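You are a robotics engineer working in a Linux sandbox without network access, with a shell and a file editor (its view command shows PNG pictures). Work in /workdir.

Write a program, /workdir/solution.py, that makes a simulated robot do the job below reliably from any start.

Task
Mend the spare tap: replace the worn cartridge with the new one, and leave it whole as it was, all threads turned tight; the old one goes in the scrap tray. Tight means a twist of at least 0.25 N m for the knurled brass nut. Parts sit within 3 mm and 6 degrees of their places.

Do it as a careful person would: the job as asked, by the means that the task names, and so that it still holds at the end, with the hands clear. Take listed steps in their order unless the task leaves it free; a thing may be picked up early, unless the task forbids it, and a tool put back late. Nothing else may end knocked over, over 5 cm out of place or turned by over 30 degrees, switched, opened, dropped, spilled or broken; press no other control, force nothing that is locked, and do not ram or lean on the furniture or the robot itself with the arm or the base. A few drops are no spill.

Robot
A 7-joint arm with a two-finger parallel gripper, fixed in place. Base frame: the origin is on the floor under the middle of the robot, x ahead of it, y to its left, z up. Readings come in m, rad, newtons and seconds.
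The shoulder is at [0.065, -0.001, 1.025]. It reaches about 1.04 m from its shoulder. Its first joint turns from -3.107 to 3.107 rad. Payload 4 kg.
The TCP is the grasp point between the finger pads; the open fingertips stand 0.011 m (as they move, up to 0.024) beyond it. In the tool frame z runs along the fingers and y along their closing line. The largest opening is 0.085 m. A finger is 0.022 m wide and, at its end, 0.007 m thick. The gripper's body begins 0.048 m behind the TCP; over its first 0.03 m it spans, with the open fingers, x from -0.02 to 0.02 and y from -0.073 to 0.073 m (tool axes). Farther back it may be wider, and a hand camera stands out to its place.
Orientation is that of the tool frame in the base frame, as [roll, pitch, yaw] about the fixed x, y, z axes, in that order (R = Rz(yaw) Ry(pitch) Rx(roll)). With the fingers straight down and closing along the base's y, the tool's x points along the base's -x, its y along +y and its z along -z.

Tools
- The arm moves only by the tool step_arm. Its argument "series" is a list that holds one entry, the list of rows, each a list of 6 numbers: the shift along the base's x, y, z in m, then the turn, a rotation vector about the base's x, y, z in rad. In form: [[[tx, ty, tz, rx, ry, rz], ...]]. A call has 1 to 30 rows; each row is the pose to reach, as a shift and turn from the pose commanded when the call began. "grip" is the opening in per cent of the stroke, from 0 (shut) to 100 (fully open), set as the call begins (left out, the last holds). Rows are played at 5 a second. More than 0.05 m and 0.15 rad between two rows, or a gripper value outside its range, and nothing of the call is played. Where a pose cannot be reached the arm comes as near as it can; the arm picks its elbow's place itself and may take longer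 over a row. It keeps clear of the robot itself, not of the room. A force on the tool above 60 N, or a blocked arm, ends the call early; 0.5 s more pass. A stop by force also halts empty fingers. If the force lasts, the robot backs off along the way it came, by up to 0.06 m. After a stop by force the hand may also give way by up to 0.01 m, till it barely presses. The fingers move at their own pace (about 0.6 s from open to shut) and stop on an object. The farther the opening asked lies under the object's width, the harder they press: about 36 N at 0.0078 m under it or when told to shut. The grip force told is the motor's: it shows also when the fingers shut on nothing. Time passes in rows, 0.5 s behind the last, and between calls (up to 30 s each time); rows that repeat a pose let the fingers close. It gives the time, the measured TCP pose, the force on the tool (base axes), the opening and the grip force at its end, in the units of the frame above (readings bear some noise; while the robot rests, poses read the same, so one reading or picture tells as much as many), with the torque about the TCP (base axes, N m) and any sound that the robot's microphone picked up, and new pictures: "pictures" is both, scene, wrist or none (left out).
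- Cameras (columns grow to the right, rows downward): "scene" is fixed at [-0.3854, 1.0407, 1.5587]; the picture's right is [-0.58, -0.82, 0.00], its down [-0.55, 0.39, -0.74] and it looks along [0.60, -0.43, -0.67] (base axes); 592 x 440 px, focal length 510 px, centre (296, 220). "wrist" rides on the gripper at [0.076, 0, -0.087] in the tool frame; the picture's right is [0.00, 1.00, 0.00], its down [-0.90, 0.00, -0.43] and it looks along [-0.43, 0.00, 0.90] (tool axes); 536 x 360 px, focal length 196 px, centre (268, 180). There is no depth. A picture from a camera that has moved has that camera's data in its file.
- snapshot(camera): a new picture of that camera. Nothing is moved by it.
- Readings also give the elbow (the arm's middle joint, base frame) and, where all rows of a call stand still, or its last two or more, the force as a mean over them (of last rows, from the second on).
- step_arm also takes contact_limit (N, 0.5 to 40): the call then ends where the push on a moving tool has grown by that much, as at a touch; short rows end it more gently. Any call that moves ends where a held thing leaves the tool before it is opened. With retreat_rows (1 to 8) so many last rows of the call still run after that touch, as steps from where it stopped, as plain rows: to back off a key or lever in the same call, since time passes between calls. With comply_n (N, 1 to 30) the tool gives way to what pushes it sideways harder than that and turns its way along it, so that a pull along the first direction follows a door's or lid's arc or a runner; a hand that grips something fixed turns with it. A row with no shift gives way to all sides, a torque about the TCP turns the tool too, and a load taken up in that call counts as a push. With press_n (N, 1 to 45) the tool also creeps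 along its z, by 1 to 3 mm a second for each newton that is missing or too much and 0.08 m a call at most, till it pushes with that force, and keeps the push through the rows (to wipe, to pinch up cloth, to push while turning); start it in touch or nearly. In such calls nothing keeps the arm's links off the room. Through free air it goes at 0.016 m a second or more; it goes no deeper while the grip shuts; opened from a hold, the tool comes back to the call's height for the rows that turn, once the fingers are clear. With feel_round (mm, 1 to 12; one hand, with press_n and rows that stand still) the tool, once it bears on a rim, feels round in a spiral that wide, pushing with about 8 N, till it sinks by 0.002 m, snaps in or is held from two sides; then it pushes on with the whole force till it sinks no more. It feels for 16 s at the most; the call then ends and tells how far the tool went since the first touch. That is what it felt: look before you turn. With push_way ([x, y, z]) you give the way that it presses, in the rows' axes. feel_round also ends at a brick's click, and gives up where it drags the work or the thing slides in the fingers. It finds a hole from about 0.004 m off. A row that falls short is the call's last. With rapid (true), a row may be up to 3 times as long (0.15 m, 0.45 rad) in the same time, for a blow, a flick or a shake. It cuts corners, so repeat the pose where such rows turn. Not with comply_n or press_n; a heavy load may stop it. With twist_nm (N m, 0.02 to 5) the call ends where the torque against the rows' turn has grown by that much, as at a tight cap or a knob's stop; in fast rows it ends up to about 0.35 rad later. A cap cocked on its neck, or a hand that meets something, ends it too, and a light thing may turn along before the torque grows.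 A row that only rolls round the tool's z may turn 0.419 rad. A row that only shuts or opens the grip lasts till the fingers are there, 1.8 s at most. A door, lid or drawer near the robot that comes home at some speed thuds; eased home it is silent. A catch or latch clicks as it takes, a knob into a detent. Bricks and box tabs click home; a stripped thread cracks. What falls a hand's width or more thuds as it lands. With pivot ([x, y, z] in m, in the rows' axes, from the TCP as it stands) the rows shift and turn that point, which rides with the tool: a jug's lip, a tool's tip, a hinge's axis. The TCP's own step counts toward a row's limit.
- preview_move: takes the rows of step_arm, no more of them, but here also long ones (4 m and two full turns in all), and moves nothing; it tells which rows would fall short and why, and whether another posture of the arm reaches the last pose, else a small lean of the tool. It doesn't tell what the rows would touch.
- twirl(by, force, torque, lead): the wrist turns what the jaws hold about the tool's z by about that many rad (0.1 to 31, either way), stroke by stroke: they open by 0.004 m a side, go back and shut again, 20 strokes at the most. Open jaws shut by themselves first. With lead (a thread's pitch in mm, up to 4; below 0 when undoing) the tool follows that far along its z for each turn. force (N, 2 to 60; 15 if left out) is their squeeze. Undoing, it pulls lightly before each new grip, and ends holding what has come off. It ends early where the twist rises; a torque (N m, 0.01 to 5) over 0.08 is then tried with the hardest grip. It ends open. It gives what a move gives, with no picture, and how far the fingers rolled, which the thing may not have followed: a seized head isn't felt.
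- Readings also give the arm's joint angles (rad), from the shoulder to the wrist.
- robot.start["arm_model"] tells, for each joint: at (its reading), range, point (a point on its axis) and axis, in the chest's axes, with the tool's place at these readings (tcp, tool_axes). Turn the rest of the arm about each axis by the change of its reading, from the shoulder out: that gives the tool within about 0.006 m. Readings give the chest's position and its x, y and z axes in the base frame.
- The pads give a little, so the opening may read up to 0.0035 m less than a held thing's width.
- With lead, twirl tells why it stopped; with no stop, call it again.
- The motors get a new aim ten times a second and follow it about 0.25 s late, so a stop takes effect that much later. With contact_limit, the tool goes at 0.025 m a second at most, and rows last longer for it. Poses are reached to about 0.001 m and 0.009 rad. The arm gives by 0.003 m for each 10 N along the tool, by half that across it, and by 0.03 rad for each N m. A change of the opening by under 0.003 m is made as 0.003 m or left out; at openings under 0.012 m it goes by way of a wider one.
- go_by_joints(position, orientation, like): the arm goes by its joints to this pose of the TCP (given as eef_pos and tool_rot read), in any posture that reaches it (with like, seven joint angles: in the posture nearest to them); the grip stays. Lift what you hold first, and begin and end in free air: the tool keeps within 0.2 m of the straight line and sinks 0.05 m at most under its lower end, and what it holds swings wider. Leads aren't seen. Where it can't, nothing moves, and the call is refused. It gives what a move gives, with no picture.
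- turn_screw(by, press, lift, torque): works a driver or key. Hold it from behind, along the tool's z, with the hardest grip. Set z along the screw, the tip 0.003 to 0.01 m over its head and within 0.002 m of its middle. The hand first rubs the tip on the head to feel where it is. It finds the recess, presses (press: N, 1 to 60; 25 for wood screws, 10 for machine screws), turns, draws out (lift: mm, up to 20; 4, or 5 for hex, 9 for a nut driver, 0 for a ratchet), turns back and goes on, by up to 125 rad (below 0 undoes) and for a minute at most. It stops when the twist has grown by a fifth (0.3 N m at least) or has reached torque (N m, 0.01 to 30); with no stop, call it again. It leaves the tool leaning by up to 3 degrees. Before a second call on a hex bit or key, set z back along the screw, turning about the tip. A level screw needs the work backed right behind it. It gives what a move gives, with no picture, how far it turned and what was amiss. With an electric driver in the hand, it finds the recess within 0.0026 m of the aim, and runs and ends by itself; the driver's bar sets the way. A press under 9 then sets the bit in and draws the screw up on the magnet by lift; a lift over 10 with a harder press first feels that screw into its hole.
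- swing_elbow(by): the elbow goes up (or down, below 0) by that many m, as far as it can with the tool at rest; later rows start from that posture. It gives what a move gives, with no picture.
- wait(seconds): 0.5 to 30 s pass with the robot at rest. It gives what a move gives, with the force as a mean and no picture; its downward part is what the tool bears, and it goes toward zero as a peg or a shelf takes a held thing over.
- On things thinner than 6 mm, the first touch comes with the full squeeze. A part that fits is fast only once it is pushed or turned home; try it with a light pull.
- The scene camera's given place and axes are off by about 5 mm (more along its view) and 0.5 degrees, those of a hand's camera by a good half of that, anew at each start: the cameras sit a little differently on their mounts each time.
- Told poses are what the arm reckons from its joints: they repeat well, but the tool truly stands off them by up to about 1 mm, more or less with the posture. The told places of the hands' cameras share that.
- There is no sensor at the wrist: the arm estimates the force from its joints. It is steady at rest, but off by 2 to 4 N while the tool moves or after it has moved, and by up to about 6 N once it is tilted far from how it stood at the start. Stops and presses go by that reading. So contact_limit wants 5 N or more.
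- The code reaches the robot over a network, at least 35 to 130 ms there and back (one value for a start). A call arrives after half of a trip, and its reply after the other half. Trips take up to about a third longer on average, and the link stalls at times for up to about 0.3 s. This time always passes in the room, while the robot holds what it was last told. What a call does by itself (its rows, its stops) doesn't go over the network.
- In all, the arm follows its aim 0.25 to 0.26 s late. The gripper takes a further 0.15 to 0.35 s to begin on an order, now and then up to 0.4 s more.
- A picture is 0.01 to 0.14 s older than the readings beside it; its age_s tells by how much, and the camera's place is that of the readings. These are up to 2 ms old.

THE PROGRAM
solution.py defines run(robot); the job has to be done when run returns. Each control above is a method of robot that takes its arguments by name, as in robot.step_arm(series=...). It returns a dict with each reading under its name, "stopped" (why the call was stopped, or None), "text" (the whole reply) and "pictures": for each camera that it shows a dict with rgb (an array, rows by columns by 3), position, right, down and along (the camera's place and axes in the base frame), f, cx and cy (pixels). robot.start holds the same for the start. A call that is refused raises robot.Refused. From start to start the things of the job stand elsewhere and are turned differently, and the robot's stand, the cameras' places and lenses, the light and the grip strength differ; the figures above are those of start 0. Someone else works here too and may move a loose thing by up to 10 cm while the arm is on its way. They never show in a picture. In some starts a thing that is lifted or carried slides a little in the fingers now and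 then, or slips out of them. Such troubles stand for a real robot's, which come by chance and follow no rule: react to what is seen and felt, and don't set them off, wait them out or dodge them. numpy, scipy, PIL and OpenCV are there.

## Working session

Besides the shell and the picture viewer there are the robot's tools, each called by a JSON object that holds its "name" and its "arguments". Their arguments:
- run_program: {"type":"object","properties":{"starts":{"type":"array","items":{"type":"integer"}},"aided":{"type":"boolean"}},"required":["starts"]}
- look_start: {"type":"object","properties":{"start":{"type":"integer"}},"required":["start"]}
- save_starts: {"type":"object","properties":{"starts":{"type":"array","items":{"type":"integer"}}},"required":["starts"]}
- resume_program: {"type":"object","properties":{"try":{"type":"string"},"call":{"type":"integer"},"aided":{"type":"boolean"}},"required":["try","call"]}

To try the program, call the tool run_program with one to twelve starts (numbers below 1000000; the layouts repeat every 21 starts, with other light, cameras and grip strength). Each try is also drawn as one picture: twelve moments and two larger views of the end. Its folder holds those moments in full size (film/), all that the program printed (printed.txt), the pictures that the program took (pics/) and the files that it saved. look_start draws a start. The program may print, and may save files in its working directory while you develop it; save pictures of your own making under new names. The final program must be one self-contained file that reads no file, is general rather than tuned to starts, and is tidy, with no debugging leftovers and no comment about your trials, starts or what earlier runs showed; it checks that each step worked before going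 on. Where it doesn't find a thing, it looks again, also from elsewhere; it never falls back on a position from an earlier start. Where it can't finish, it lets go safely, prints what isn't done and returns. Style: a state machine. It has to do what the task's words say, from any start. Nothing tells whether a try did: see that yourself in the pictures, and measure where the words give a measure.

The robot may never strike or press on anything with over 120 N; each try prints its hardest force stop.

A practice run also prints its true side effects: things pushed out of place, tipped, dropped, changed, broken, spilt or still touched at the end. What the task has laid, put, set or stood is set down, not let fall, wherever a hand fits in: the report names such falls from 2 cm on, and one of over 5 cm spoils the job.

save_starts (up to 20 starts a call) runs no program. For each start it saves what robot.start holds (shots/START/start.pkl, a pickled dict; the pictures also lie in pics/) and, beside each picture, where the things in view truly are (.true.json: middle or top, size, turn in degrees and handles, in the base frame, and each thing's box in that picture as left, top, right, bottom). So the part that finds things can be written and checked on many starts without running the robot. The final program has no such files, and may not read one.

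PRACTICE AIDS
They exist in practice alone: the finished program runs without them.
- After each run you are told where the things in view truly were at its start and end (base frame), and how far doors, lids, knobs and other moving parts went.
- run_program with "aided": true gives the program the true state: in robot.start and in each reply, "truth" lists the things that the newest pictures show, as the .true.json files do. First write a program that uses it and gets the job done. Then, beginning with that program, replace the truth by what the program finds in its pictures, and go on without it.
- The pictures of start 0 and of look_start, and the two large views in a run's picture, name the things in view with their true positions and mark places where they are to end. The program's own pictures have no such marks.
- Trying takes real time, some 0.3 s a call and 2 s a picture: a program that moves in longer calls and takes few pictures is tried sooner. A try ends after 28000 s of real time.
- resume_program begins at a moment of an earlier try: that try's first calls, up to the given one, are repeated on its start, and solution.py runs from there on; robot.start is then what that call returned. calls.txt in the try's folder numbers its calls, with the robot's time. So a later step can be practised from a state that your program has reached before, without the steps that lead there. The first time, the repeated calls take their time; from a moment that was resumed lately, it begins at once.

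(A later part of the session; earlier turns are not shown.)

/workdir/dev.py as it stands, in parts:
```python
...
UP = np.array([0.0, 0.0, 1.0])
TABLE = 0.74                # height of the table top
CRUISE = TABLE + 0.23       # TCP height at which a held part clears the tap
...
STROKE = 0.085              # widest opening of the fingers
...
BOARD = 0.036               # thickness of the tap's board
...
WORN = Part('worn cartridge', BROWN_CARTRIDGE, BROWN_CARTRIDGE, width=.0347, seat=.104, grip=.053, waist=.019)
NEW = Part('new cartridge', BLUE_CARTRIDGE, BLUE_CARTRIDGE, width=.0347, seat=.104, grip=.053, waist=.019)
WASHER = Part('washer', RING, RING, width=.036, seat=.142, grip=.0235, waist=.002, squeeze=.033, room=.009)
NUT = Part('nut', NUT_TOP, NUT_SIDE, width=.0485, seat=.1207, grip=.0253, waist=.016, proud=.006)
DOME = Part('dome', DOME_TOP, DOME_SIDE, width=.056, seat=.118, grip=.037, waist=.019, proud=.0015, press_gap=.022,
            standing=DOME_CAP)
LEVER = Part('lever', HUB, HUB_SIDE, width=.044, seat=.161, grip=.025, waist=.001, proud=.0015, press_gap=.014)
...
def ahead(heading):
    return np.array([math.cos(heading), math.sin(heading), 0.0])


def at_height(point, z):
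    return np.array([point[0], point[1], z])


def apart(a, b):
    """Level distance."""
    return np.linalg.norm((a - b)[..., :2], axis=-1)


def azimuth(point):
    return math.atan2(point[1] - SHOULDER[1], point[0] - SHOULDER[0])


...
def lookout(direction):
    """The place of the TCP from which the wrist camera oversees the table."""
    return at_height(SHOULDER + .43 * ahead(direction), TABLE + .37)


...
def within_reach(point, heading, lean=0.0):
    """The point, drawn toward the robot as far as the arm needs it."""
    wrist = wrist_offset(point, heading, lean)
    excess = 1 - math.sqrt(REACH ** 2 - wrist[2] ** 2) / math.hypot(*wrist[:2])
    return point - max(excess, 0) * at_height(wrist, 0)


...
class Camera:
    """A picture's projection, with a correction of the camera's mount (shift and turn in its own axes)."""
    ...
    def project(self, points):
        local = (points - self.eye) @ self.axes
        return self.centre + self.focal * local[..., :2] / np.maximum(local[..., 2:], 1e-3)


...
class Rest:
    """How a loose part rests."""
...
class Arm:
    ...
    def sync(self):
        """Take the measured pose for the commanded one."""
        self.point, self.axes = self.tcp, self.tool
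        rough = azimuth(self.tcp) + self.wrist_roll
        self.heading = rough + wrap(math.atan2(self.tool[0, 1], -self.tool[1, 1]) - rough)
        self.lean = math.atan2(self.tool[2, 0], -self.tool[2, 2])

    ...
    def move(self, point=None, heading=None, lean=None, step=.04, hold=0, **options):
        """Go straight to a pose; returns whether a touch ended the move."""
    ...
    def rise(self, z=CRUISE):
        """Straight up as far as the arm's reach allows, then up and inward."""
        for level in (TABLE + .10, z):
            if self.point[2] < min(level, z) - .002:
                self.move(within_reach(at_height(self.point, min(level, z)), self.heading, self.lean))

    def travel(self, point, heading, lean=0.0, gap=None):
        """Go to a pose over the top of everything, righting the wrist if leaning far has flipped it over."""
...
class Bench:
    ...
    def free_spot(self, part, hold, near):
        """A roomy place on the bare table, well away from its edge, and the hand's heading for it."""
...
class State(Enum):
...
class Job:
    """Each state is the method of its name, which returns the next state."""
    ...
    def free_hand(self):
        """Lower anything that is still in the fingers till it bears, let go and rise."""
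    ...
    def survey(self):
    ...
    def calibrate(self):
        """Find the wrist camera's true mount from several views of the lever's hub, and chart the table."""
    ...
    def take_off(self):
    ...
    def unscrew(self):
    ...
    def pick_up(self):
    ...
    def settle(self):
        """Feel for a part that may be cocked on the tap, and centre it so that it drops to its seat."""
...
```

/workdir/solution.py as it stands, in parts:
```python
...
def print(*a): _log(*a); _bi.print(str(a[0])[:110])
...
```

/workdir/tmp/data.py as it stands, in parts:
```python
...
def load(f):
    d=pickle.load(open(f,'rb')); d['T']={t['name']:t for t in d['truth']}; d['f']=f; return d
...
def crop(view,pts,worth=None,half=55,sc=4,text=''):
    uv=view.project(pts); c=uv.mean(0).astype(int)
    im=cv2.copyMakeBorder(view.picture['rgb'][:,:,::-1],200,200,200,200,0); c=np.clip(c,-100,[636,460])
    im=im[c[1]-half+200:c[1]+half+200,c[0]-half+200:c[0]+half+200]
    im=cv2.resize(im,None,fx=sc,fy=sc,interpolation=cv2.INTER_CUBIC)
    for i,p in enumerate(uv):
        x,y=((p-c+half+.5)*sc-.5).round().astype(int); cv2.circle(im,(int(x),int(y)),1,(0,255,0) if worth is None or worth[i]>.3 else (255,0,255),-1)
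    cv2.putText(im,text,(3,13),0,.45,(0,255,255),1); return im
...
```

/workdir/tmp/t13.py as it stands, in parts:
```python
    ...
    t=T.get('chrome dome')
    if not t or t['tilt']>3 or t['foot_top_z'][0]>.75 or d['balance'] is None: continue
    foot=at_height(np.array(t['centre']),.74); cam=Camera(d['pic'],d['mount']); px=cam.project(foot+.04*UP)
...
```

{"name": "run_program", "arguments": {"starts": [88,89,90,91,92,93,94,95,96,97,98,99], "aided": true}}

```text
start 88: the program ran to its end; ended at 1652 s after 594 calls; force stops 0; side effects: none; picture: runs/029_start88/film.png
truly, at the start (base frame, m): spare tap middle [0.302, 0.501, 0.806], turned -23.0 degrees; new cartridge middle [-0.031, 0.716, 0.781], turned 135.0 degrees; chrome dome middle [0.351, 0.48, 0.879], turned -23.0 degrees; tap lever middle [0.321, 0.493, 0.918], turned -23.0 degrees; scrap top [0.403, 0.212, 0.744], turned -51.0 degrees; scrap tray middle [0.403, 0.212, 0.755], turned -51.0 degrees
truly, at the end (base frame, m): spare tap middle [0.297, 0.495, 0.806], turned -20.0 degrees; new cartridge middle [0.347, 0.478, 0.88], turned 174.0 degrees; chrome dome middle [0.347, 0.477, 0.879], turned 125.0 degrees; tap lever middle [0.28, 0.551, 0.796], turned 154.0 degrees; worn cartridge middle [0.404, 0.211, 0.78], turned -121.0 degrees; scrap top [0.403, 0.212, 0.744], turned -51.0 degrees; scrap tray middle [0.403, 0.212, 0.755], turned -51.0 degrees
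TAKE_OFF: the lever slipped out of the fingers
DROP dome on the way at [0.436, 0.41, 0.971]
SET_DOWN: the dome slipped out of the fingers
felt 673.2 [0.3501, 0.4811, 0.8964][-0.1, -0.2, 0.5] mean force: [-0.44, -1.53, 2.64] the tool went since the 
PICK_UP: the arm does not reach its aim
PICK_UP: the fingers met something above the lever
PICK_UP: the fingers met something above the lever
PICK_UP: the arm does not reach its aim
PICK_UP: the fingers met something above the lever
PICK_UP: the fingers met something above the lever
PICK_UP: the fingers missed the lever
PICK_UP: the fingers missed the lever
PICK_UP: the lever is not to be seen
Not done: the lever is not home on the tap.

start 89: the program ran to its end; ended at 1258 s after 495 calls; force stops 0; side effects: none; picture: runs/029_start89/film.png
truly, at the start (base frame, m): spare tap middle [0.251, 0.44, 0.806], turned -46.0 degrees; new cartridge middle [-0.004, 0.725, 0.781], turned -22.0 degrees; chrome dome middle [0.288, 0.401, 0.879], turned -46.0 degrees; tap lever middle [0.266, 0.425, 0.918], turned -46.0 degrees; scrap top [0.443, 0.244, 0.744], turned -62.0 degrees; scrap tray middle [0.443, 0.244, 0.755], turned -62.0 degrees
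truly, at the end (base frame, m): spare tap middle [0.251, 0.439, 0.806], turned -46.0 degrees; new cartridge middle [0.288, 0.401, 0.88], turned -46.0 degrees; chrome dome middle [0.288, 0.401, 0.879], turned -47.0 degrees; tap lever middle [0.392, 0.424, 0.774], turned 93.0 degrees; worn cartridge middle [0.444, 0.244, 0.78], turned -148.0 degrees; scrap top [0.443, 0.244, 0.744], turned -62.0 degrees; scrap tray middle [0.443, 0.244, 0.755], turned -62.0 degrees
DROP nut on the way at [0.287, 0.542, 0.97]
SET_DOWN: the nut slipped out of the fingers
DROP new cartridge on the way at [0.301, 0.403, 0.97]
FIT: the new cartridge slipped out of the fingers
felt 656.2 [0.2881, 0.4, 0.8946][1.6, -0.1, 8.9] mean force: [1.37, 0.26, 6.38] the tool went since the first 
DROP lever on the rise at [0.408, 0.507, 0.853]
PICK_UP: the lever slipped out of the fingers
PICK_UP: the fingers missed the lever
PICK_UP: the fingers missed the lever
PICK_UP: the lever is not to be seen
Not done: the lever is not home on the tap.

start 90: the program ran to its end; ended at 861 s after 471 calls; force stops 0; side effects: tp worn was dropped, not set down; picture: runs/029_start90/film.png
truly, at the start (base frame, m): spare tap middle [0.37, 0.621, 0.806], turned -49.0 degrees; new cartridge middle [0.044, 0.736, 0.781], turned -43.0 degrees; chrome dome middle [0.404, 0.58, 0.879], turned -49.0 degrees; tap lever middle [0.383, 0.605, 0.918], turned -49.0 degrees; scrap top [0.458, 0.314, 0.744], turned -79.0 degrees; scrap tray middle [0.458, 0.314, 0.755], turned -79.0 degrees
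truly, at the end (base frame, m): spare tap middle [0.37, 0.62, 0.806], turned -49.0 degrees; chrome dome middle [0.405, 0.58, 0.879], turned 52.0 degrees; tap lever middle [0.385, 0.605, 0.918], turned -51.0 degrees; worn cartridge middle [0.448, 0.296, 0.762], turned -53.0 degrees; scrap top [0.458, 0.311, 0.744], turned -78.0 degrees; scrap tray middle [0.458, 0.311, 0.755], turned -78.0 degrees
DROP dome on the rise at [0.4, 0.582, 0.937]
TAKE_OFF: the dome slipped out of the fingers
DROP dome on the way at [0.418, 0.482, 0.97]
SET_DOWN: the dome slipped out of the fingers
DROP worn cartridge on the way at [0.411, 0.27, 0.97]
SCRAP: the worn cartridge slipped out of the fingers
PICK_UP: the fingers missed the nut
The tap is mended.

start 91: the program ran to its end; ended at 623 s after 322 calls; force stops 0; side effects: tp nut on the floor; picture: runs/029_start91/film.png
truly, at the start (base frame, m): spare tap middle [0.368, 0.546, 0.806], turned -54.0 degrees; new cartridge middle [0.167, 0.726, 0.781], turned 139.0 degrees; chrome dome middle [0.399, 0.503, 0.879], turned -54.0 degrees; tap lever middle [0.381, 0.529, 0.918], turned -54.0 degrees; scrap top [0.642, 0.344, 0.744], turned -51.0 degrees
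truly, at the end (base frame, m): spare tap middle [0.369, 0.546, 0.806], turned -54.0 degrees; new cartridge middle [0.4, 0.503, 0.88], turned -178.0 degrees; red washer middle [0.4, 0.503, 0.884], turned -60.0 degrees; knurled brass nut middle [-0.148, 0.841, 0.015], turned 26.0 degrees; chrome dome middle [0.497, 0.39, 0.761], turned 175.0 degrees; tap lever middle [0.537, 0.493, 0.756], turned -58.0 degrees; worn cartridge middle [0.638, 0.34, 0.78], turned -149.0 degrees; scrap top [0.642, 0.344, 0.744], turned -51.0 degrees
DROP washer on the rise at [0.4, 0.501, 0.969]
TAKE_OFF: the washer slipped out of the fingers
DROP nut on the way at [0.428, 0.464, 0.969]
FIT: the nut slipped out of the fingers
SETTLE: the nut is not to be seen
Not done: the nut is not home on the tap; the dome is not home on the tap; the lever is not home on the tap.

start 92: the program ran to its end; ended at 1600 s after 506 calls; force stops 0; side effects: none; picture: runs/029_start92/film.png
truly, at the start (base frame, m): spare tap middle [0.372, 0.363, 0.806], turned -81.0 degrees; new cartridge middle [0.131, 0.619, 0.781], turned 130.0 degrees; chrome dome middle [0.38, 0.311, 0.879], turned -81.0 degrees; tap lever middle [0.376, 0.343, 0.918], turned -81.0 degrees; scrap top [0.49, 0.136, 0.744], turned -44.0 degrees; spares insert middle [0.096, 0.632, 0.744], turned -51.0 degrees; scrap tray middle [0.49, 0.136, 0.755], turned -44.0 degrees
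truly, at the end (base frame, m): spare tap middle [0.372, 0.363, 0.806], turned -81.0 degrees; new cartridge middle [0.381, 0.311, 0.88], turned 144.0 degrees; chrome dome middle [0.38, 0.311, 0.879], turned -73.0 degrees; tap lever middle [0.351, 0.212, 0.757], turned -158.0 degrees; worn cartridge middle [0.49, 0.131, 0.78], turned -161.0 degrees; scrap top [0.488, 0.132, 0.744], turned -41.0 degrees; scrap tray middle [0.488, 0.132, 0.755], turned -41.0 degrees
DROP lever on the way at [0.361, 0.264, 0.97]
FIT: the lever slipped out of the fingers
PICK_UP: the fingers missed the lever
PICK_UP: the fingers met something above the lever
PICK_UP: the lever is not to be seen
Not done: the lever is not home on the tap.

start 93: the program ran to its end; ended at 703 s after 394 calls; force stops 0; side effects: none; picture: runs/029_start93/film.png
truly, at the start (base frame, m): spare tap middle [0.307, 0.377, 0.806], turned -28.0 degrees; new cartridge middle [0.009, 0.652, 0.781], turned 53.0 degrees; chrome dome middle [0.354, 0.352, 0.879], turned -28.0 degrees; tap lever middle [0.326, 0.367, 0.918], turned -28.0 degrees; scrap top [0.465, 0.2, 0.744], turned -48.0 degrees; scrap tray middle [0.465, 0.2, 0.755], turned -48.0 degrees
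truly, at the end (base frame, m): spare tap middle [0.308, 0.377, 0.806], turned -28.0 degrees; new cartridge middle [0.009, 0.652, 0.781], turned 53.0 degrees; red washer middle [0.316, 0.526, 0.742], turned -89.0 degrees; knurled brass nut middle [0.496, 0.435, 0.755], turned -87.0 degrees; chrome dome middle [0.511, 0.346, 0.761], turned -131.0 degrees; tap lever middle [0.44, 0.521, 0.756], turned -126.0 degrees; worn cartridge middle [0.346, 0.364, 0.883], turned 44.0 degrees; scrap top [0.465, 0.2, 0.744], turned -48.0 degrees; scrap tray middle [0.465, 0.2, 0.755], turned -48.0 degrees
DROP worn cartridge on the rise at [0.355, 0.349, 0.946]
TAKE_OFF: the worn cartridge slipped out of the fingers
TAKE_OFF: too many attempts at TAKE_OFF
Not done: the new cartridge is not home on the tap; the washer is not home on the tap; the nut is not home on

start 94: the program ran to its end; ended at 350 s after 135 calls; force stops 0; side effects: none; picture: runs/029_start94/film.png
truly, at the start (base frame, m): spare tap middle [0.492, 0.464, 0.806], turned -57.0 degrees; new cartridge middle [0.196, 0.788, 0.781], turned -151.0 degrees; chrome dome middle [0.521, 0.419, 0.879], turned -57.0 degrees; tap lever middle [0.504, 0.446, 0.918], turned -57.0 degrees; scrap top [0.697, 0.289, 0.744], turned -50.0 degrees
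truly, at the end (base frame, m): spare tap middle [0.492, 0.464, 0.806], turned -58.0 degrees; new cartridge middle [0.196, 0.788, 0.781], turned -151.0 degrees; knurled brass nut middle [0.513, 0.423, 0.899], turned 42.0 degrees; chrome dome middle [0.315, 0.63, 0.761], turned -101.0 degrees; tap lever middle [0.447, 0.472, 0.792], turned 125.0 degrees; worn cartridge middle [0.521, 0.418, 0.88], turned -57.0 degrees; scrap top [0.697, 0.289, 0.744], turned -50.0 degrees
DROP lever on the rise at [0.522, 0.417, 0.968]
TAKE_OFF: the lever slipped out of the fingers
DROP nut on the way at [0.518, 0.42, 0.97]
SET_DOWN: the nut slipped out of the fingers
RECOVER: the nut is not to be seen
Not done: the new cartridge is not home on the tap; the nut is not home on the tap; the dome is not home on th

start 95: the program ran to its end; ended at 1917 s after 648 calls; force stops 0; side effects: none; picture: runs/029_start95/film.png
truly, at the start (base frame, m): spare tap middle [0.206, 0.577, 0.806], turned 5.0 degrees; new cartridge middle [0.041, 0.757, 0.781], turned 171.0 degrees; chrome dome middle [0.259, 0.582, 0.879], turned 5.0 degrees; tap lever middle [0.227, 0.579, 0.918], turned 5.0 degrees; scrap top [0.496, 0.253, 0.744], turned -63.0 degrees; spares insert middle [0.062, 0.783, 0.744], turned -64.0 degrees
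truly, at the end (base frame, m): spare tap middle [0.206, 0.577, 0.806], turned 5.0 degrees; new cartridge middle [0.259, 0.582, 0.88], turned -131.0 degrees; chrome dome middle [0.259, 0.582, 0.879], turned 73.0 degrees; tap lever middle [0.089, 0.751, 0.756], turned 14.0 degrees; worn cartridge middle [0.469, 0.278, 0.78], turned -165.0 degrees; scrap top [0.469, 0.275, 0.744], turned -72.0 degrees; scrap tray middle [0.469, 0.275, 0.755], turned -72.0 degrees
DROP lever on the rise at [0.256, 0.584, 0.968]
TAKE_OFF: the lever slipped out of the fingers
DROP dome on the way at [0.33, 0.453, 0.97]
SET_DOWN: the dome slipped out of the fingers
DROP washer on the way at [0.299, 0.553, 0.969]
FIT: the washer slipped out of the fingers
felt 973.0 [0.2583, 0.5811, 0.8963][-0.8, 2.3, 0.4] mean force: [-2.7, -2.74, 6.08] the tool went since the fi
PICK_UP: the fingers met something above the lever
PICK_UP: the fingers missed the lever
PICK_UP: the fingers met something above the lever
PICK_UP: the fingers missed the lever
PICK_UP: the fingers missed the lever
PICK_UP: the fingers missed the lever
PICK_UP: the lever is not to be seen
Not done: the lever is not home on the tap.

start 96: the program ran to its end; ended at 485 s after 268 calls; force stops 0; side effects: tp new is still touched; picture: runs/029_start96/film.png
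truly, at the start (base frame, m): spare tap middle [0.437, 0.547, 0.806], turned -35.0 degrees; new cartridge middle [0.134, 0.804, 0.781], turned 52.0 degrees; chrome dome middle [0.481, 0.517, 0.879], turned -35.0 degrees; tap lever middle [0.455, 0.535, 0.918], turned -35.0 degrees; scrap top [0.543, 0.295, 0.744], turned -45.0 degrees; scrap tray middle [0.543, 0.295, 0.755], turned -45.0 degrees
truly, at the end (base frame, m): spare tap middle [0.437, 0.547, 0.806], turned -35.0 degrees; new cartridge middle [0.335, 0.364, 1.041], turned -88.0 degrees; red washer middle [0.564, 0.454, 0.742], turned -55.0 degrees; knurled brass nut middle [0.24, 0.555, 0.755], turned 1.0 degrees; chrome dome middle [0.422, 0.39, 0.761], turned -161.0 degrees; tap lever middle [0.202, 0.661, 0.756], turned -102.0 degrees; worn cartridge middle [0.547, 0.294, 0.78], turned -129.0 degrees; scrap top [0.543, 0.295, 0.744], turned -45.0 degrees; scrap tray middle [0.543, 0.295, 0.755], turned -45.0 degrees
DROP washer on the way at [0.562, 0.455, 0.968]
SET_DOWN: the washer slipped out of the fingers
DROP worn cartridge on the rise at [0.48, 0.516, 0.965]
TAKE_OFF: the worn cartridge slipped out of the fingers
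DROP new cartridge on the way at [0.244, 0.456, 0.97]
SET_DOWN: the new cartridge slipped out of the fingers
SET_DOWN: the arm does not reach its aim
SET_DOWN: too many attempts at SET_DOWN
GIVE_UP: the arm does not reach its aim
Not done: the new cartridge is not home on the tap; the washer is not home on the tap; the nut is not home on

start 97: the program ran to its end; ended at 487 s after 287 calls; force stops 0; side effects: tp new is still touched; picture: runs/029_start97/film.png
truly, at the start (base frame, m): spare tap middle [0.281, 0.492, 0.806], turned -59.0 degrees; new cartridge middle [0.04, 0.766, 0.781], turned -41.0 degrees; chrome dome middle [0.309, 0.446, 0.879], turned -59.0 degrees; tap lever middle [0.292, 0.474, 0.918], turned -59.0 degrees; scrap top [0.528, 0.297, 0.744], turned -37.0 degrees
truly, at the end (base frame, m): spare tap middle [0.281, 0.492, 0.806], turned -59.0 degrees; new cartridge middle [0.355, 0.261, 1.029], turned -60.0 degrees; red washer middle [0.477, 0.386, 0.742], turned 168.0 degrees; knurled brass nut middle [0.54, 0.449, 0.755], turned 154.0 degrees; chrome dome middle [0.39, 0.57, 0.761], turned -120.0 degrees; tap lever middle [0.487, 0.519, 0.756], turned -130.0 degrees; worn cartridge middle [0.528, 0.297, 0.78], turned -140.0 degrees; scrap top [0.528, 0.297, 0.744], turned -37.0 degrees; scrap tray middle [0.528, 0.297, 0.755], turned -37.0 degrees
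DROP dome on the rise at [0.309, 0.447, 0.948]
TAKE_OFF: the dome slipped out of the fingers
SET_DOWN: the washer slipped out of the fingers
SET_DOWN: the new cartridge slipped out of the fingers
SET_DOWN: the arm does not reach its aim
SET_DOWN: too many attempts at SET_DOWN
GIVE_UP: the arm does not reach its aim
Not done: the new cartridge is not home on the tap; the washer is not home on the tap; the nut is not home on

start 98: the program ran to its end; ended at 965 s after 599 calls; force stops 0; side effects: tp lever is still touched; picture: runs/029_start98/film.png
truly, at the start (base frame, m): spare tap middle [0.466, 0.505, 0.806], turned -80.0 degrees; new cartridge middle [0.179, 0.727, 0.781], turned -61.0 degrees; chrome dome middle [0.476, 0.452, 0.879], turned -80.0 degrees; tap lever middle [0.47, 0.484, 0.918], turned -80.0 degrees; scrap top [0.593, 0.241, 0.744], turned -45.0 degrees; spares insert middle [0.137, 0.734, 0.744], turned -56.0 degrees
truly, at the end (base frame, m): spare tap middle [0.466, 0.504, 0.806], turned -80.0 degrees; new cartridge middle [0.475, 0.452, 0.88], turned -43.0 degrees; chrome dome middle [0.475, 0.452, 0.879], turned -166.0 degrees; tap lever middle [0.285, 0.406, 1.055], turned 168.0 degrees; worn cartridge middle [0.598, 0.236, 0.78], turned -156.0 degrees; scrap top [0.595, 0.237, 0.744], turned -46.0 degrees
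DROP lever on the way at [0.328, 0.523, 0.97]
SET_DOWN: the lever slipped out of the fingers
DROP dome on the way at [0.51, 0.422, 0.97]
SET_DOWN: the dome slipped out of the fingers
DROP washer on the way at [0.437, 0.444, 0.97]
FIT: the washer slipped out of the fingers
PICK_UP: the fingers missed the dome
SET_DOWN: the arm does not reach its aim
SET_DOWN: the arm does not reach its aim
SET_DOWN: the arm does not reach its aim
SET_DOWN: the arm does not reach its aim
SET_DOWN: the arm does not reach its aim
SET_DOWN: the arm does not reach its aim
SET_DOWN: the arm does not reach its aim
SET_DOWN: the arm does not reach its aim
SET_DOWN: the arm does not reach its aim
SET_DOWN: the arm does not reach its aim
SET_DOWN: too many attempts at SET_DOWN
GIVE_UP: the arm does not reach its aim
Not done: the lever is not home on the tap.

start 99: the program ran to its end; ended at 643 s after 309 calls; force stops 0; side effects: none; picture: runs/029_start99/film.png
truly, at the start (base frame, m): spare tap middle [0.324, 0.534, 0.806], turned -4.0 degrees; new cartridge middle [0.04, 0.804, 0.781], turned 33.0 degrees; chrome dome middle [0.377, 0.531, 0.879], turned -4.0 degrees; tap lever middle [0.345, 0.533, 0.918], turned -4.0 degrees; scrap top [0.493, 0.351, 0.744], turned -64.0 degrees
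truly, at the end (base frame, m): spare tap middle [0.324, 0.534, 0.806], turned -4.0 degrees; new cartridge middle [0.381, 0.469, 0.816], turned 10.0 degrees; red washer middle [0.63, 0.36, 0.742], turned -105.0 degrees; knurled brass nut middle [0.209, 0.66, 0.755], turned 9.0 degrees; chrome dome middle [0.525, 0.495, 0.761], turned -90.0 degrees; tap lever middle [0.137, 0.705, 0.756], turned -96.0 degrees; worn cartridge middle [0.478, 0.347, 0.762], turned -50.0 degrees; scrap top [0.493, 0.351, 0.744], turned -64.0 degrees
DROP worn cartridge on the rise at [0.376, 0.532, 0.941]
TAKE_OFF: the worn cartridge slipped out of the fingers
DROP worn cartridge on the way at [0.439, 0.311, 0.971]
SCRAP: the worn cartridge slipped out of the fingers
DROP new cartridge on the way at [0.381, 0.467, 0.969]
FIT: the new cartridge slipped out of the fingers
SETTLE: the new cartridge is not to be seen
Not done: the new cartridge is not home on the tap; the washer is not home on the tap; the nut is not home on
```

```bash
cd /workdir
for r in 96 97 98; do echo == $r; grep -m1 -B9 -A3 "SET_DOWN: the arm does not" runs/029_start$r/log.txt | cut -c1-200; grep set_down runs/029_start$r/joints.txt | tail -60 | head -2; done
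```

```text
== 96
[466.6] set_down new cartridge (pic 34)
   spot [0.135, 0.66, 0.74] radius 0.664 edge 0.115 tall 0.326 turn -0.8 ease 0.011
      ['out of reach, approached as far as the arm can: row 10 (row 10: joint 1 at its end (1 is at the shoulder); short by 0.028 m and 0.0 rad)']  [0.3127, 0.3351, 0.9702]
      ['out of reach, approached as far as the arm can: row 1 (row 1: joint 1 at its end (1 is at the shoulder); short by 0.036 m and 0.017 rad)']  [0.3125, 0.3367, 0.9719]
      ['out of reach, approached as far as the arm can: row 1 (row 1: joint 1 at its end (1 is at the shoulder); short by 0.037 m and 0.052 rad)']  [0.3125, 0.3367, 0.9718]
      ['out of reach, approached as far as the arm can: row 1 (row 1: joint 1 at its end (1 is at the shoulder); short by 0.038 m and 0.052 rad)']  [0.3125, 0.3367, 0.9719]
      ['out of reach, approached as far as the arm can: row 1 (row 1: joint 1 at its end (1 is at the shoulder); short by 0.037 m and 0.052 rad)']  [0.3125, 0.3367, 0.9719]
      ['out of reach, approached as far as the arm can: row 1 (row 1: joint 1 at its end (1 is at the shoulder); short by 0.037 m and 0.052 rad)']  [0.3125, 0.3367, 0.9718]
      ['out of reach, approached as far as the arm can: row 1 (row 1: joint 1 at its end (1 is at the shoulder); short by 0.037 m and 0.052 rad)']  [0.3125, 0.3367, 0.9719]
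SET_DOWN: the arm does not reach its aim
   at [0.3125, 0.3367, 0.9719] 0.0345 34.3  []
    [([0.326, 0.345, 0.973], -114.0, 34)]
[476.4] recover new cartridge (pic 35)
66.3 set_down [1.37, 1.01, 0.04, 0.97, -0.04, 1.16, 0.02] az 1.36 r 0.64 z 0.81 turn 0.0 lean -0.0
87.8 set_down [1.11, 0.52, 0.35, 1.43, -0.18, 1.22, -0.73] az 0.89 r 0.5 z 0.97 turn -0.88 lean 0.0
== 97
[469.4] set_down new cartridge (pic 35)
   spot [0.135, 0.495, 0.74] radius 0.501 edge 0.056 tall 0.362 turn -0.4 ease 0.029
      ['out of reach, approached as far as the arm can: row 5 (row 5: joint 4 at its end (1 is at the shoulder); short by 0.031 m and 0.0 rad)']  [0.2768, 0.184, 0.9707]
      ['out of reach, approached as far as the arm can: row 1 (row 1: joint 4 at its end (1 is at the shoulder); short by 0.033 m and 0.0 rad)']  [0.2748, 0.1858, 0.9704]
      ['out of reach, approached as far as the arm can: row 1 (row 1: joint 4 at its end (1 is at the shoulder); short by 0.037 m and 0.07 rad)']  [0.2749, 0.1858, 0.9704]
      ['out of reach, approached as far as the arm can: row 1 (row 1: joint 4 at its end (1 is at the shoulder); short by 0.039 m and 0.07 rad)']  [0.2749, 0.1858, 0.9704]
      ['out of reach, approached as far as the arm can: row 1 (row 1: joint 4 at its end (1 is at the shoulder); short by 0.037 m and 0.052 rad)']  [0.2749, 0.1858, 0.9704]
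      ['out of reach, approached as far as the arm can: row 1 (row 1: joint 4 at its end (1 is at the shoulder); short by 0.037 m and 0.052 rad)']  [0.2749, 0.1858, 0.9704]
      ['out of reach, approached as far as the arm can: row 1 (row 1: joint 4 at its end (1 is at the shoulder); short by 0.037 m and 0.052 rad)']  [0.2749, 0.1858, 0.9704]
SET_DOWN: the arm does not reach its aim
   at [0.2749, 0.1858, 0.9704] 0.0345 28.7  []
    [([0.284, 0.2, 0.973], -57.0, 37)]
[478.6] recover new cartridge (pic 36)
146.3 set_down [0.97, 1.05, -0.22, 0.86, 0.2, 1.25, -0.09] az 1.05 r 0.66 z 0.83 turn 0.01 lean -0.0
244.3 set_down [0.71, 0.74, -0.37, 1.05, 0.25, 1.38, 0.44] az 0.89 r 0.58 z 0.97 turn 0.59 lean 0.01
== 98
[803.4] set_down lever (pic 47)
   spot [0.3, 0.63, 0.74] radius 0.674 edge 0.217 tall 0.15 turn 0.0 ease 0.03
      ['out of reach, approached as far as the arm can: row 4 (row 4: joint 5 at its end (1 is at the shoulder); short by 0.004 m and 0.017 rad)']  [0.2974, 0.62, 0.7995]
   lowered, excess -inf gap 0.0428 30.6 F [-0.9, -2.2, -0.1]
[820.4] set_down lever (pic 48)
   spot [0.3, 0.51, 0.74] radius 0.564 edge 0.137 tall 0.269 turn 0.0 ease 0.03
      ['out of reach, approached as far as the arm can: row 2 (row 2: joint 5 at its end (1 is at the shoulder); short by 0.031 m and 0.0 rad)']  [0.2957, 0.4995, 0.8367]
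      ['out of reach, approached as far as the arm can: row 1 (row 1: joint 5 at its end (1 is at the shoulder); short by 0.027 m and 0.017 rad)']  [0.2953, 0.5, 0.8339]
      ['out of reach, approached as far as the arm can: row 1 (row 1: joint 5 at its end (1 is at the shoulder); short by 0.024 m and 0.017 rad)']  [0.2951, 0.5007, 0.8302]
SET_DOWN: the arm does not reach its aim
   at [0.2951, 0.5007, 0.8302] 0.0428 30.6  []
    [([0.335, 0.511, 0.833], 153.0, 90)]
[832.8] recover lever (pic 49)
856.0 set_down [0.33, 1.55, -1.27, 2.42, 2.98, 1.55, -1.79] az 1.13 r 0.55 z 0.87 turn 0.0 lean 1.2
856.9 set_down [0.33, 1.62, -1.2, 2.4, 3.06, 1.56, -1.8] az 1.13 r 0.55 z 0.83 turn -0.0 lean 1.19
```

```bash
cd /workdir && cat > tmp/crop.py <<'EOF'
# montage of crops round the true place of a named thing: crop.py out name pkls
import sys,pickle; sys.path.insert(0,'.')
from dev import *
ims=[]
for a in sys.argv[2:]:
    f,name=a.split(':'); import glob; f=sorted(glob.glob(f))[0]
    d=pickle.load(open(f,'rb')); t=[t for t in d['truth'] or [] if name in t['name']]
    im=d['pic']['rgb'][:,:,::-1]
    if t:
        cam=Camera(d['pic'],d['mount']); c=np.array(t[0]['centre']); px=cam.project(c); s=int(np.clip(196*.19/np.linalg.norm(c-cam.eye),80,260))
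        im=cv2.getRectSubPix(np.ascontiguousarray(im),(s,s),tuple(map(float,np.clip(px,0,[535,359]))))
    im=cv2.resize(im,(380,380),interpolation=cv2.INTER_CUBIC)
    cv2.putText(im,f[9:-4],(2,12),0,.42,(0,255,255),1)
    if t: cv2.putText(im,'%s tilt %d yaw %d'%(t[0]['foot_top_z'],t[0]['tilt'],t[0]['yaw']),(2,28),0,.42,(0,255,255),1)
    ims.append(im)
while len(ims)%4: ims.append(ims[0]*0)
cv2.imwrite(sys.argv[1],np.vstack([np.hstack(ims[i:i+4]) for i in range(0,len(ims),4)]))
EOF
for r in 88 89 92 93 94 95 99; do echo == $r; grep -A2 -E "slipped" runs/029_start$r/log.txt | grep -E "slipped|\(\[" | cut -c1-100; grep -E "^\[.*(recover|settle)" runs/029_start$r/log.txt | head -8 | tr '\n' ' '; echo; done
```

```text
== 88
TAKE_OFF: the lever slipped out of the fingers
    [([0.315, 0.499, 0.886], 140.0, 114)]
SET_DOWN: the dome slipped out of the fingers
    [([0.438, 0.414, 0.761], -32.0, 0)]
[58.7] recover lever (pic 10) [61.1] settle lever (pic 10) [149.9] recover dome (pic 15) [708.4] recover lever (pic 39) [726.2] recover lever (pic 40) [749.4] recover lever (pic 41) [767.6] recover lever (pic 42) [964.6] recover lever (pic 53) 
== 89
SET_DOWN: the nut slipped out of the fingers
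    [([0.31, 0.537, 0.755], 56.0, 0)]
FIT: the new cartridge slipped out of the fingers
    [([0.304, 0.398, 0.906], -59.0, 0)]
PICK_UP: the lever slipped out of the fingers
    [([0.392, 0.424, 0.774], 93.0, 141)]
[213.8] recover nut (pic 13) [359.3] recover new cartridge (pic 23) [360.6] settle new cartridge (pic 23) [692.3] recover lever (pic 36) [891.5] recover lever (pic 47) [911.4] recover lever (pic 48) 
== 92
FIT: the lever slipped out of the fingers
    [([0.351, 0.212, 0.757], -158.0, 54)]
[579.1] recover lever (pic 31) [580.5] settle lever (pic 31) [1025.0] recover lever (pic 52) [1227.3] recover lever (pic 61) 
== 93
TAKE_OFF: the worn cartridge slipped out of the fingers
    [([0.345, 0.37, 0.89], -6.0, 64)]
[260.8] recover worn cartridge (pic 16) [262.5] settle worn cartridge (pic 16) [297.1] settle worn cartridge (pic 17) [335.5] settle worn cartridge (pic 18) [369.8] settle worn cartridge (pic 19) [408.0] settle worn cartridge (pic 20) [442.7] settle worn cartridge (pic 21) [480.9] settle worn cartridge (pic 22) 
== 94
TAKE_OFF: the lever slipped out of the fingers
    [([0.447, 0.473, 0.792], 125.0, 176)]
SET_DOWN: the nut slipped out of the fingers
    [([0.513, 0.423, 0.899], 42.0, 38)]
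[49.4] recover lever (pic 8) [51.6] settle lever (pic 8) [247.2] recover nut (pic 13) 
== 95
TAKE_OFF: the lever slipped out of the fingers
    [([0.089, 0.751, 0.757], 14.0, 1)]
SET_DOWN: the dome slipped out of the fingers
    [([0.334, 0.447, 0.761], -12.0, 0)]
FIT: the washer slipped out of the fingers
    [([0.312, 0.546, 0.782], 21.0, 0)]
[48.2] recover lever (pic 8) [49.4] settle lever (pic 8) [374.8] recover dome (pic 23) [659.4] recover washer (pic 38) [660.7] settle washer (pic 38) [1010.3] recover lever (pic 52) [1204.8] recover lever (pic 61) [1230.6] recover lever (pic 62) 
== 99
TAKE_OFF: the worn cartridge slipped out of the fingers
    [([0.377, 0.53, 0.88], -2.0, 0)]
SCRAP: the worn cartridge slipped out of the fingers
    [([0.386, 0.259, 0.758], -74.0, 90)]
FIT: the new cartridge slipped out of the fingers
    [([0.381, 0.469, 0.816], 10.0, 0)]
[256.1] recover worn cartridge (pic 16) [258.2] settle worn cartridge (pic 16) [308.3] recover worn cartridge (pic 17) [428.8] recover new cartridge (pic 25) [430.0] settle new cartridge (pic 25) 
```

```bash
cd /workdir && R=runs/029_start; python3 tmp/crop.py tmp/m.png "${R}88/010*:lever" "${R}88/039*:lever" "${R}89/036*:lever" "${R}89/047*:lever" "${R}92/031*:lever" "${R}92/052*:lever" "${R}93/016*:worn" "${R}93/020*:worn" "${R}94/013*:nut" "${R}95/052*:lever" "${R}99/025*:new" "${R}99/017*:worn"
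```

```text
(no output)
```

View /workdir/tmp/m.png

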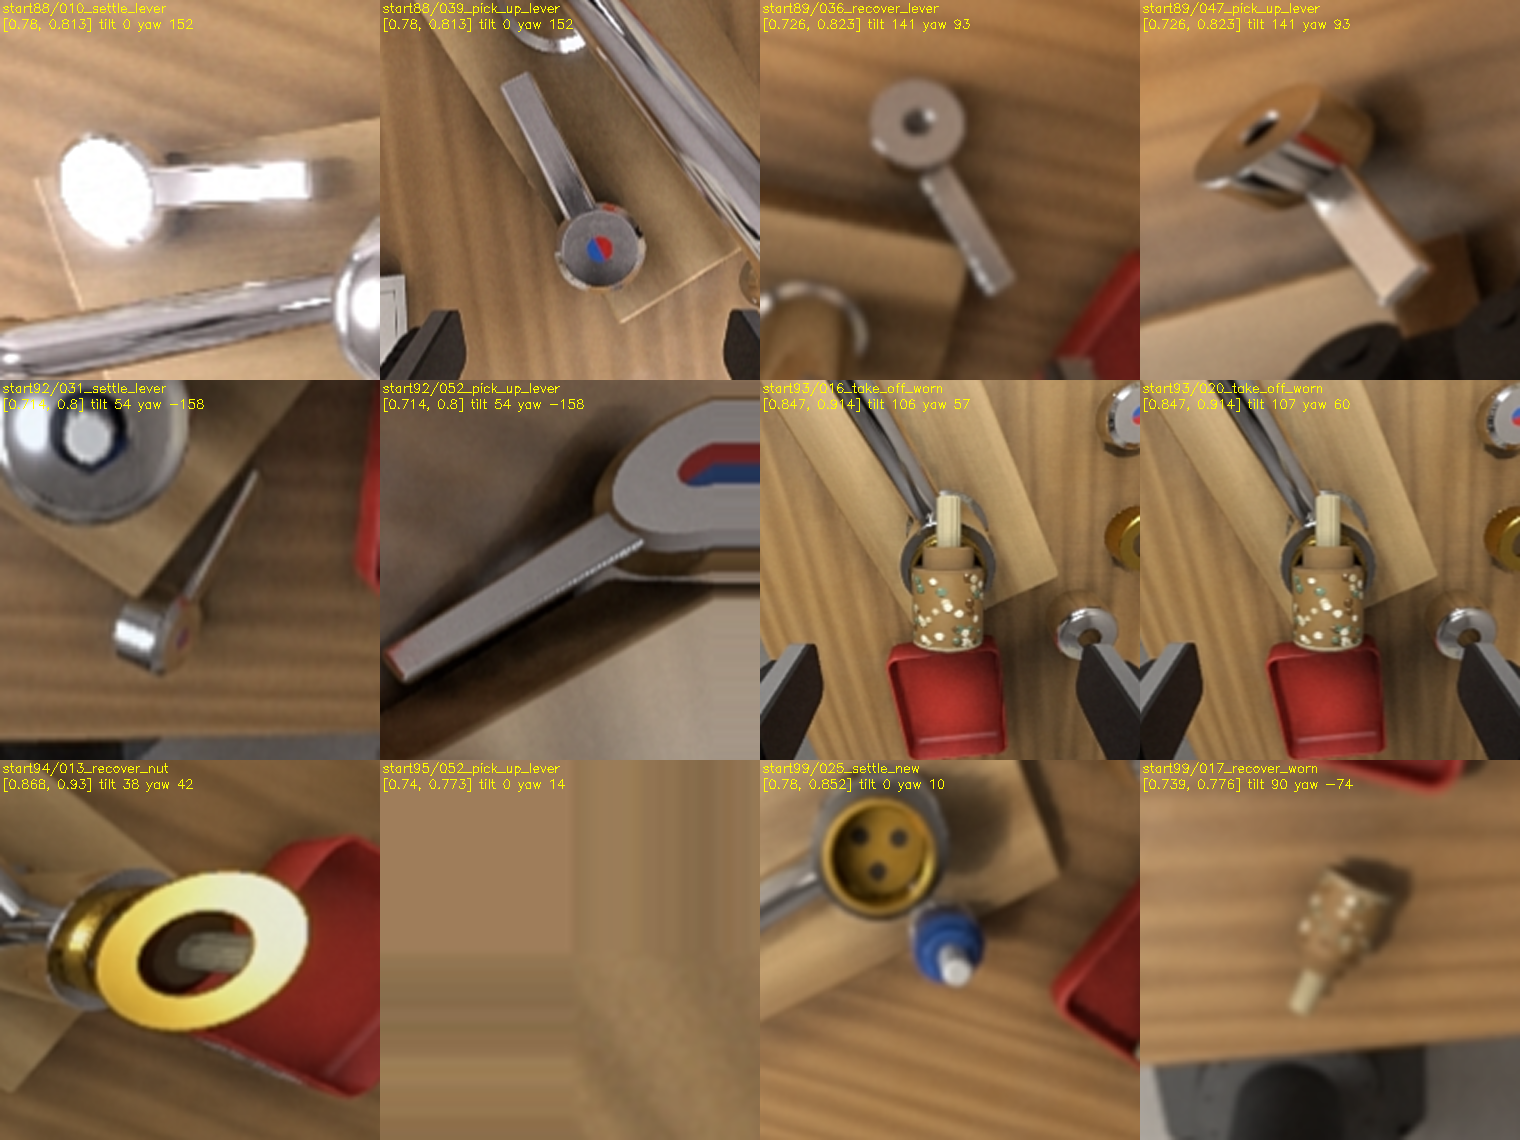

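```bash
cd /workdir
grep -A14 "DROP worn" runs/029_start90/log.txt | cut -c1-170 | head -40
cat > collect.py <<'EOF'


# ---- data on fallen parts (practice only): the harness lets each part go and pictures where it ends
import random as _rnd, pickle as _pk
_R=_rnd.Random()
_NM={'lever':'tap lever','dome':'chrome dome','nut':'knurled brass nut','washer':'red washer','worn cartridge':'worn cartridge','new cartridge':'new cartridge'}
def run(robot):
    j=Job(robot); a=j.arm; b=j.bench; T={}
    def shot():
        r=robot.snapshot(camera='wrist'); t={x['name']:x for x in r.get('truth') or []}; T.update(t)
        return dict(pic=r['pictures']['wrist'],pos=a.tcp,tool=a.tool,truth=t)
    while j.survey() is not State.CALIBRATE: pass
    j.calibrate(); out=azimuth(b.tap)
    poses=[(lookout(out+t),out+t,.5) for t in (-.5,0,.5)]+[(b.tap+.30*UP-.05*ahead(out)+.04*ahead(out+t),out+t,0) for t in (1.5,0,-1.5)]
    def refs():
        L=[]
        for p in poses: a.travel(*p,gap=STROKE); L.append(shot())
        return L
    _pk.dump(dict(refs=refs(),mount=j.mount,balance=j.balance,tap=b.tap,spout=b.spout,tray=b.tray,bare=b.bare,from_edge=b.from_edge,from_tall=b.from_tall,new=b.loose[NEW].point),open('ref.pkl','wb'))
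    mode={}
    def lift(self):
        part=j.part; top=CRUISE-a.point[2]
        a.move(within_reach(a.point+min(.04,top)*UP,a.heading,a.lean),step=.01)
        if mode['rise']:
            a.move(within_reach(a.point+[_R.gauss(0,.003),_R.gauss(0,.003),_R.uniform(0,max(top-.04,0))],a.heading,a.lean),lean=a.lean+_R.gauss(0,.05))
            a.move(hold=4,gap=part.width+.006)
        a.rise()
        goal=at_height(b.tap if part is NEW else b.free_spot(part,j.hold,a.point)[0],CRUISE)
        f=_R.uniform(.5,1) if part is NEW else _R.uniform(.1,.8)
        a.move(within_reach(a.point+f*(goal-a.point),a.heading,0),lean=0)
        a.move(within_reach(goal,a.heading,0) if _R.random()<.5 else None,hold=4,gap=part.width+.006)
    Job.lift=lift
    k=0
    for part in (LEVER,DOME,NUT,WASHER,WORN,NEW):
        j.part=part
        for attempt in range(3):
            mode['rise']=attempt==0 and _R.random()<(.6 if part in (LEVER,WORN,NEW) else .3)
            try:
                s=j.pick_up() if part is NEW else j.take_off()
                if s is State.UNSCREW: j.unscrew()
                if s is State.SETTLE: j.track_down=lambda *x:None; j.settle(); continue
            except Mishap as e:
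                a.sync()
                if 'slipped' not in str(e): print(e); a.load=None; j.free_hand(); continue
            j.free_hand(); robot.wait(seconds=2)
            T.pop(_NM[part.name],None); wide=refs(); t=T.get(_NM[part.name]); near=[]
            if t and t['centre'][2]>.7:
                c=np.array(t['centre'])
                for turn in (-1.5,0,1.5):
                    a.travel(at_height(c,max(CRUISE,c[2]+.09))+.03*ahead(azimuth(c)+turn),azimuth(c)+turn); near.append(shot())
                t=T[_NM[part.name]]
            k+=1; print(part.name,mode['rise'],t and (t['centre'],t['tilt']))
            _pk.dump(dict(part=part.name,wide=wide,near=near,true=t,T=dict(T),stack=[x.name for x in b.stack],tap=b.tap,loose={p.name:r.point for p,r in b.loose.items()}),open(f'drop_{k}.pkl','wb'))
            if t and t['centre'][2]>.84 and apart(np.array(t['centre']),b.tap)<.04:
                if part is NEW: return
                j.track_down=lambda *x:None; j.settle()
                if part in b.stack: continue
            elif t and t['centre'][2]>.7: b.loose[part]=Rest(at_height(np.array(t['centre']),TABLE))
            break
        else: return
EOF
cat dev.py collect.py > solution.py; python3 -c "import solution"
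```

```text
DROP worn cartridge on the way at [0.411, 0.27, 0.97]
SCRAP: the worn cartridge slipped out of the fingers
   at [0.4108, 0.2705, 0.9703] 0.0405 0.1  ['heard: thud']
    [([0.351, 0.255, 0.758], -78.0, 90)]
[410.8] recover worn cartridge (pic 20)
   rest worn cartridge 0.16 False 0.2 [0.3391, 0.2552, 0.7422] 0.0 0 err [-11.9, 0.2, 8.2] tilt 90 -78.0 0.5
   rest worn cartridge 0.16 True 0.35 [0.3682, 0.2588, 0.7425] 1.6 -168 err [17.2, 3.8, 8.5] tilt 90 -78.0 8.7
   grasp turn -0.49 lean 0 release 0 ease 0.009
   rest worn cartridge 0.015 True 0.41 [0.3673, 0.2581, 0.7411] 1.6 -168 err [16.3, 3.1, 7.1] tilt 90 -78.0 1.1
   grasp turn -0.49 lean 0 release 0 ease 0.01
[427.7] pick_up worn cartridge (pic 22)
   grasp turn -0.49 lean 0 release 0 ease 0.01
   rest worn cartridge 0.015 True 0.43 [0.3669, 0.2577, 0.7404] 1.6 -168 err [15.9, 2.7, 6.4] tilt 90 -78.0 0.8
   grasp turn -0.5 lean 0 release 0 ease 0.01
[445.0] scrap worn cartridge (pic 23)
```

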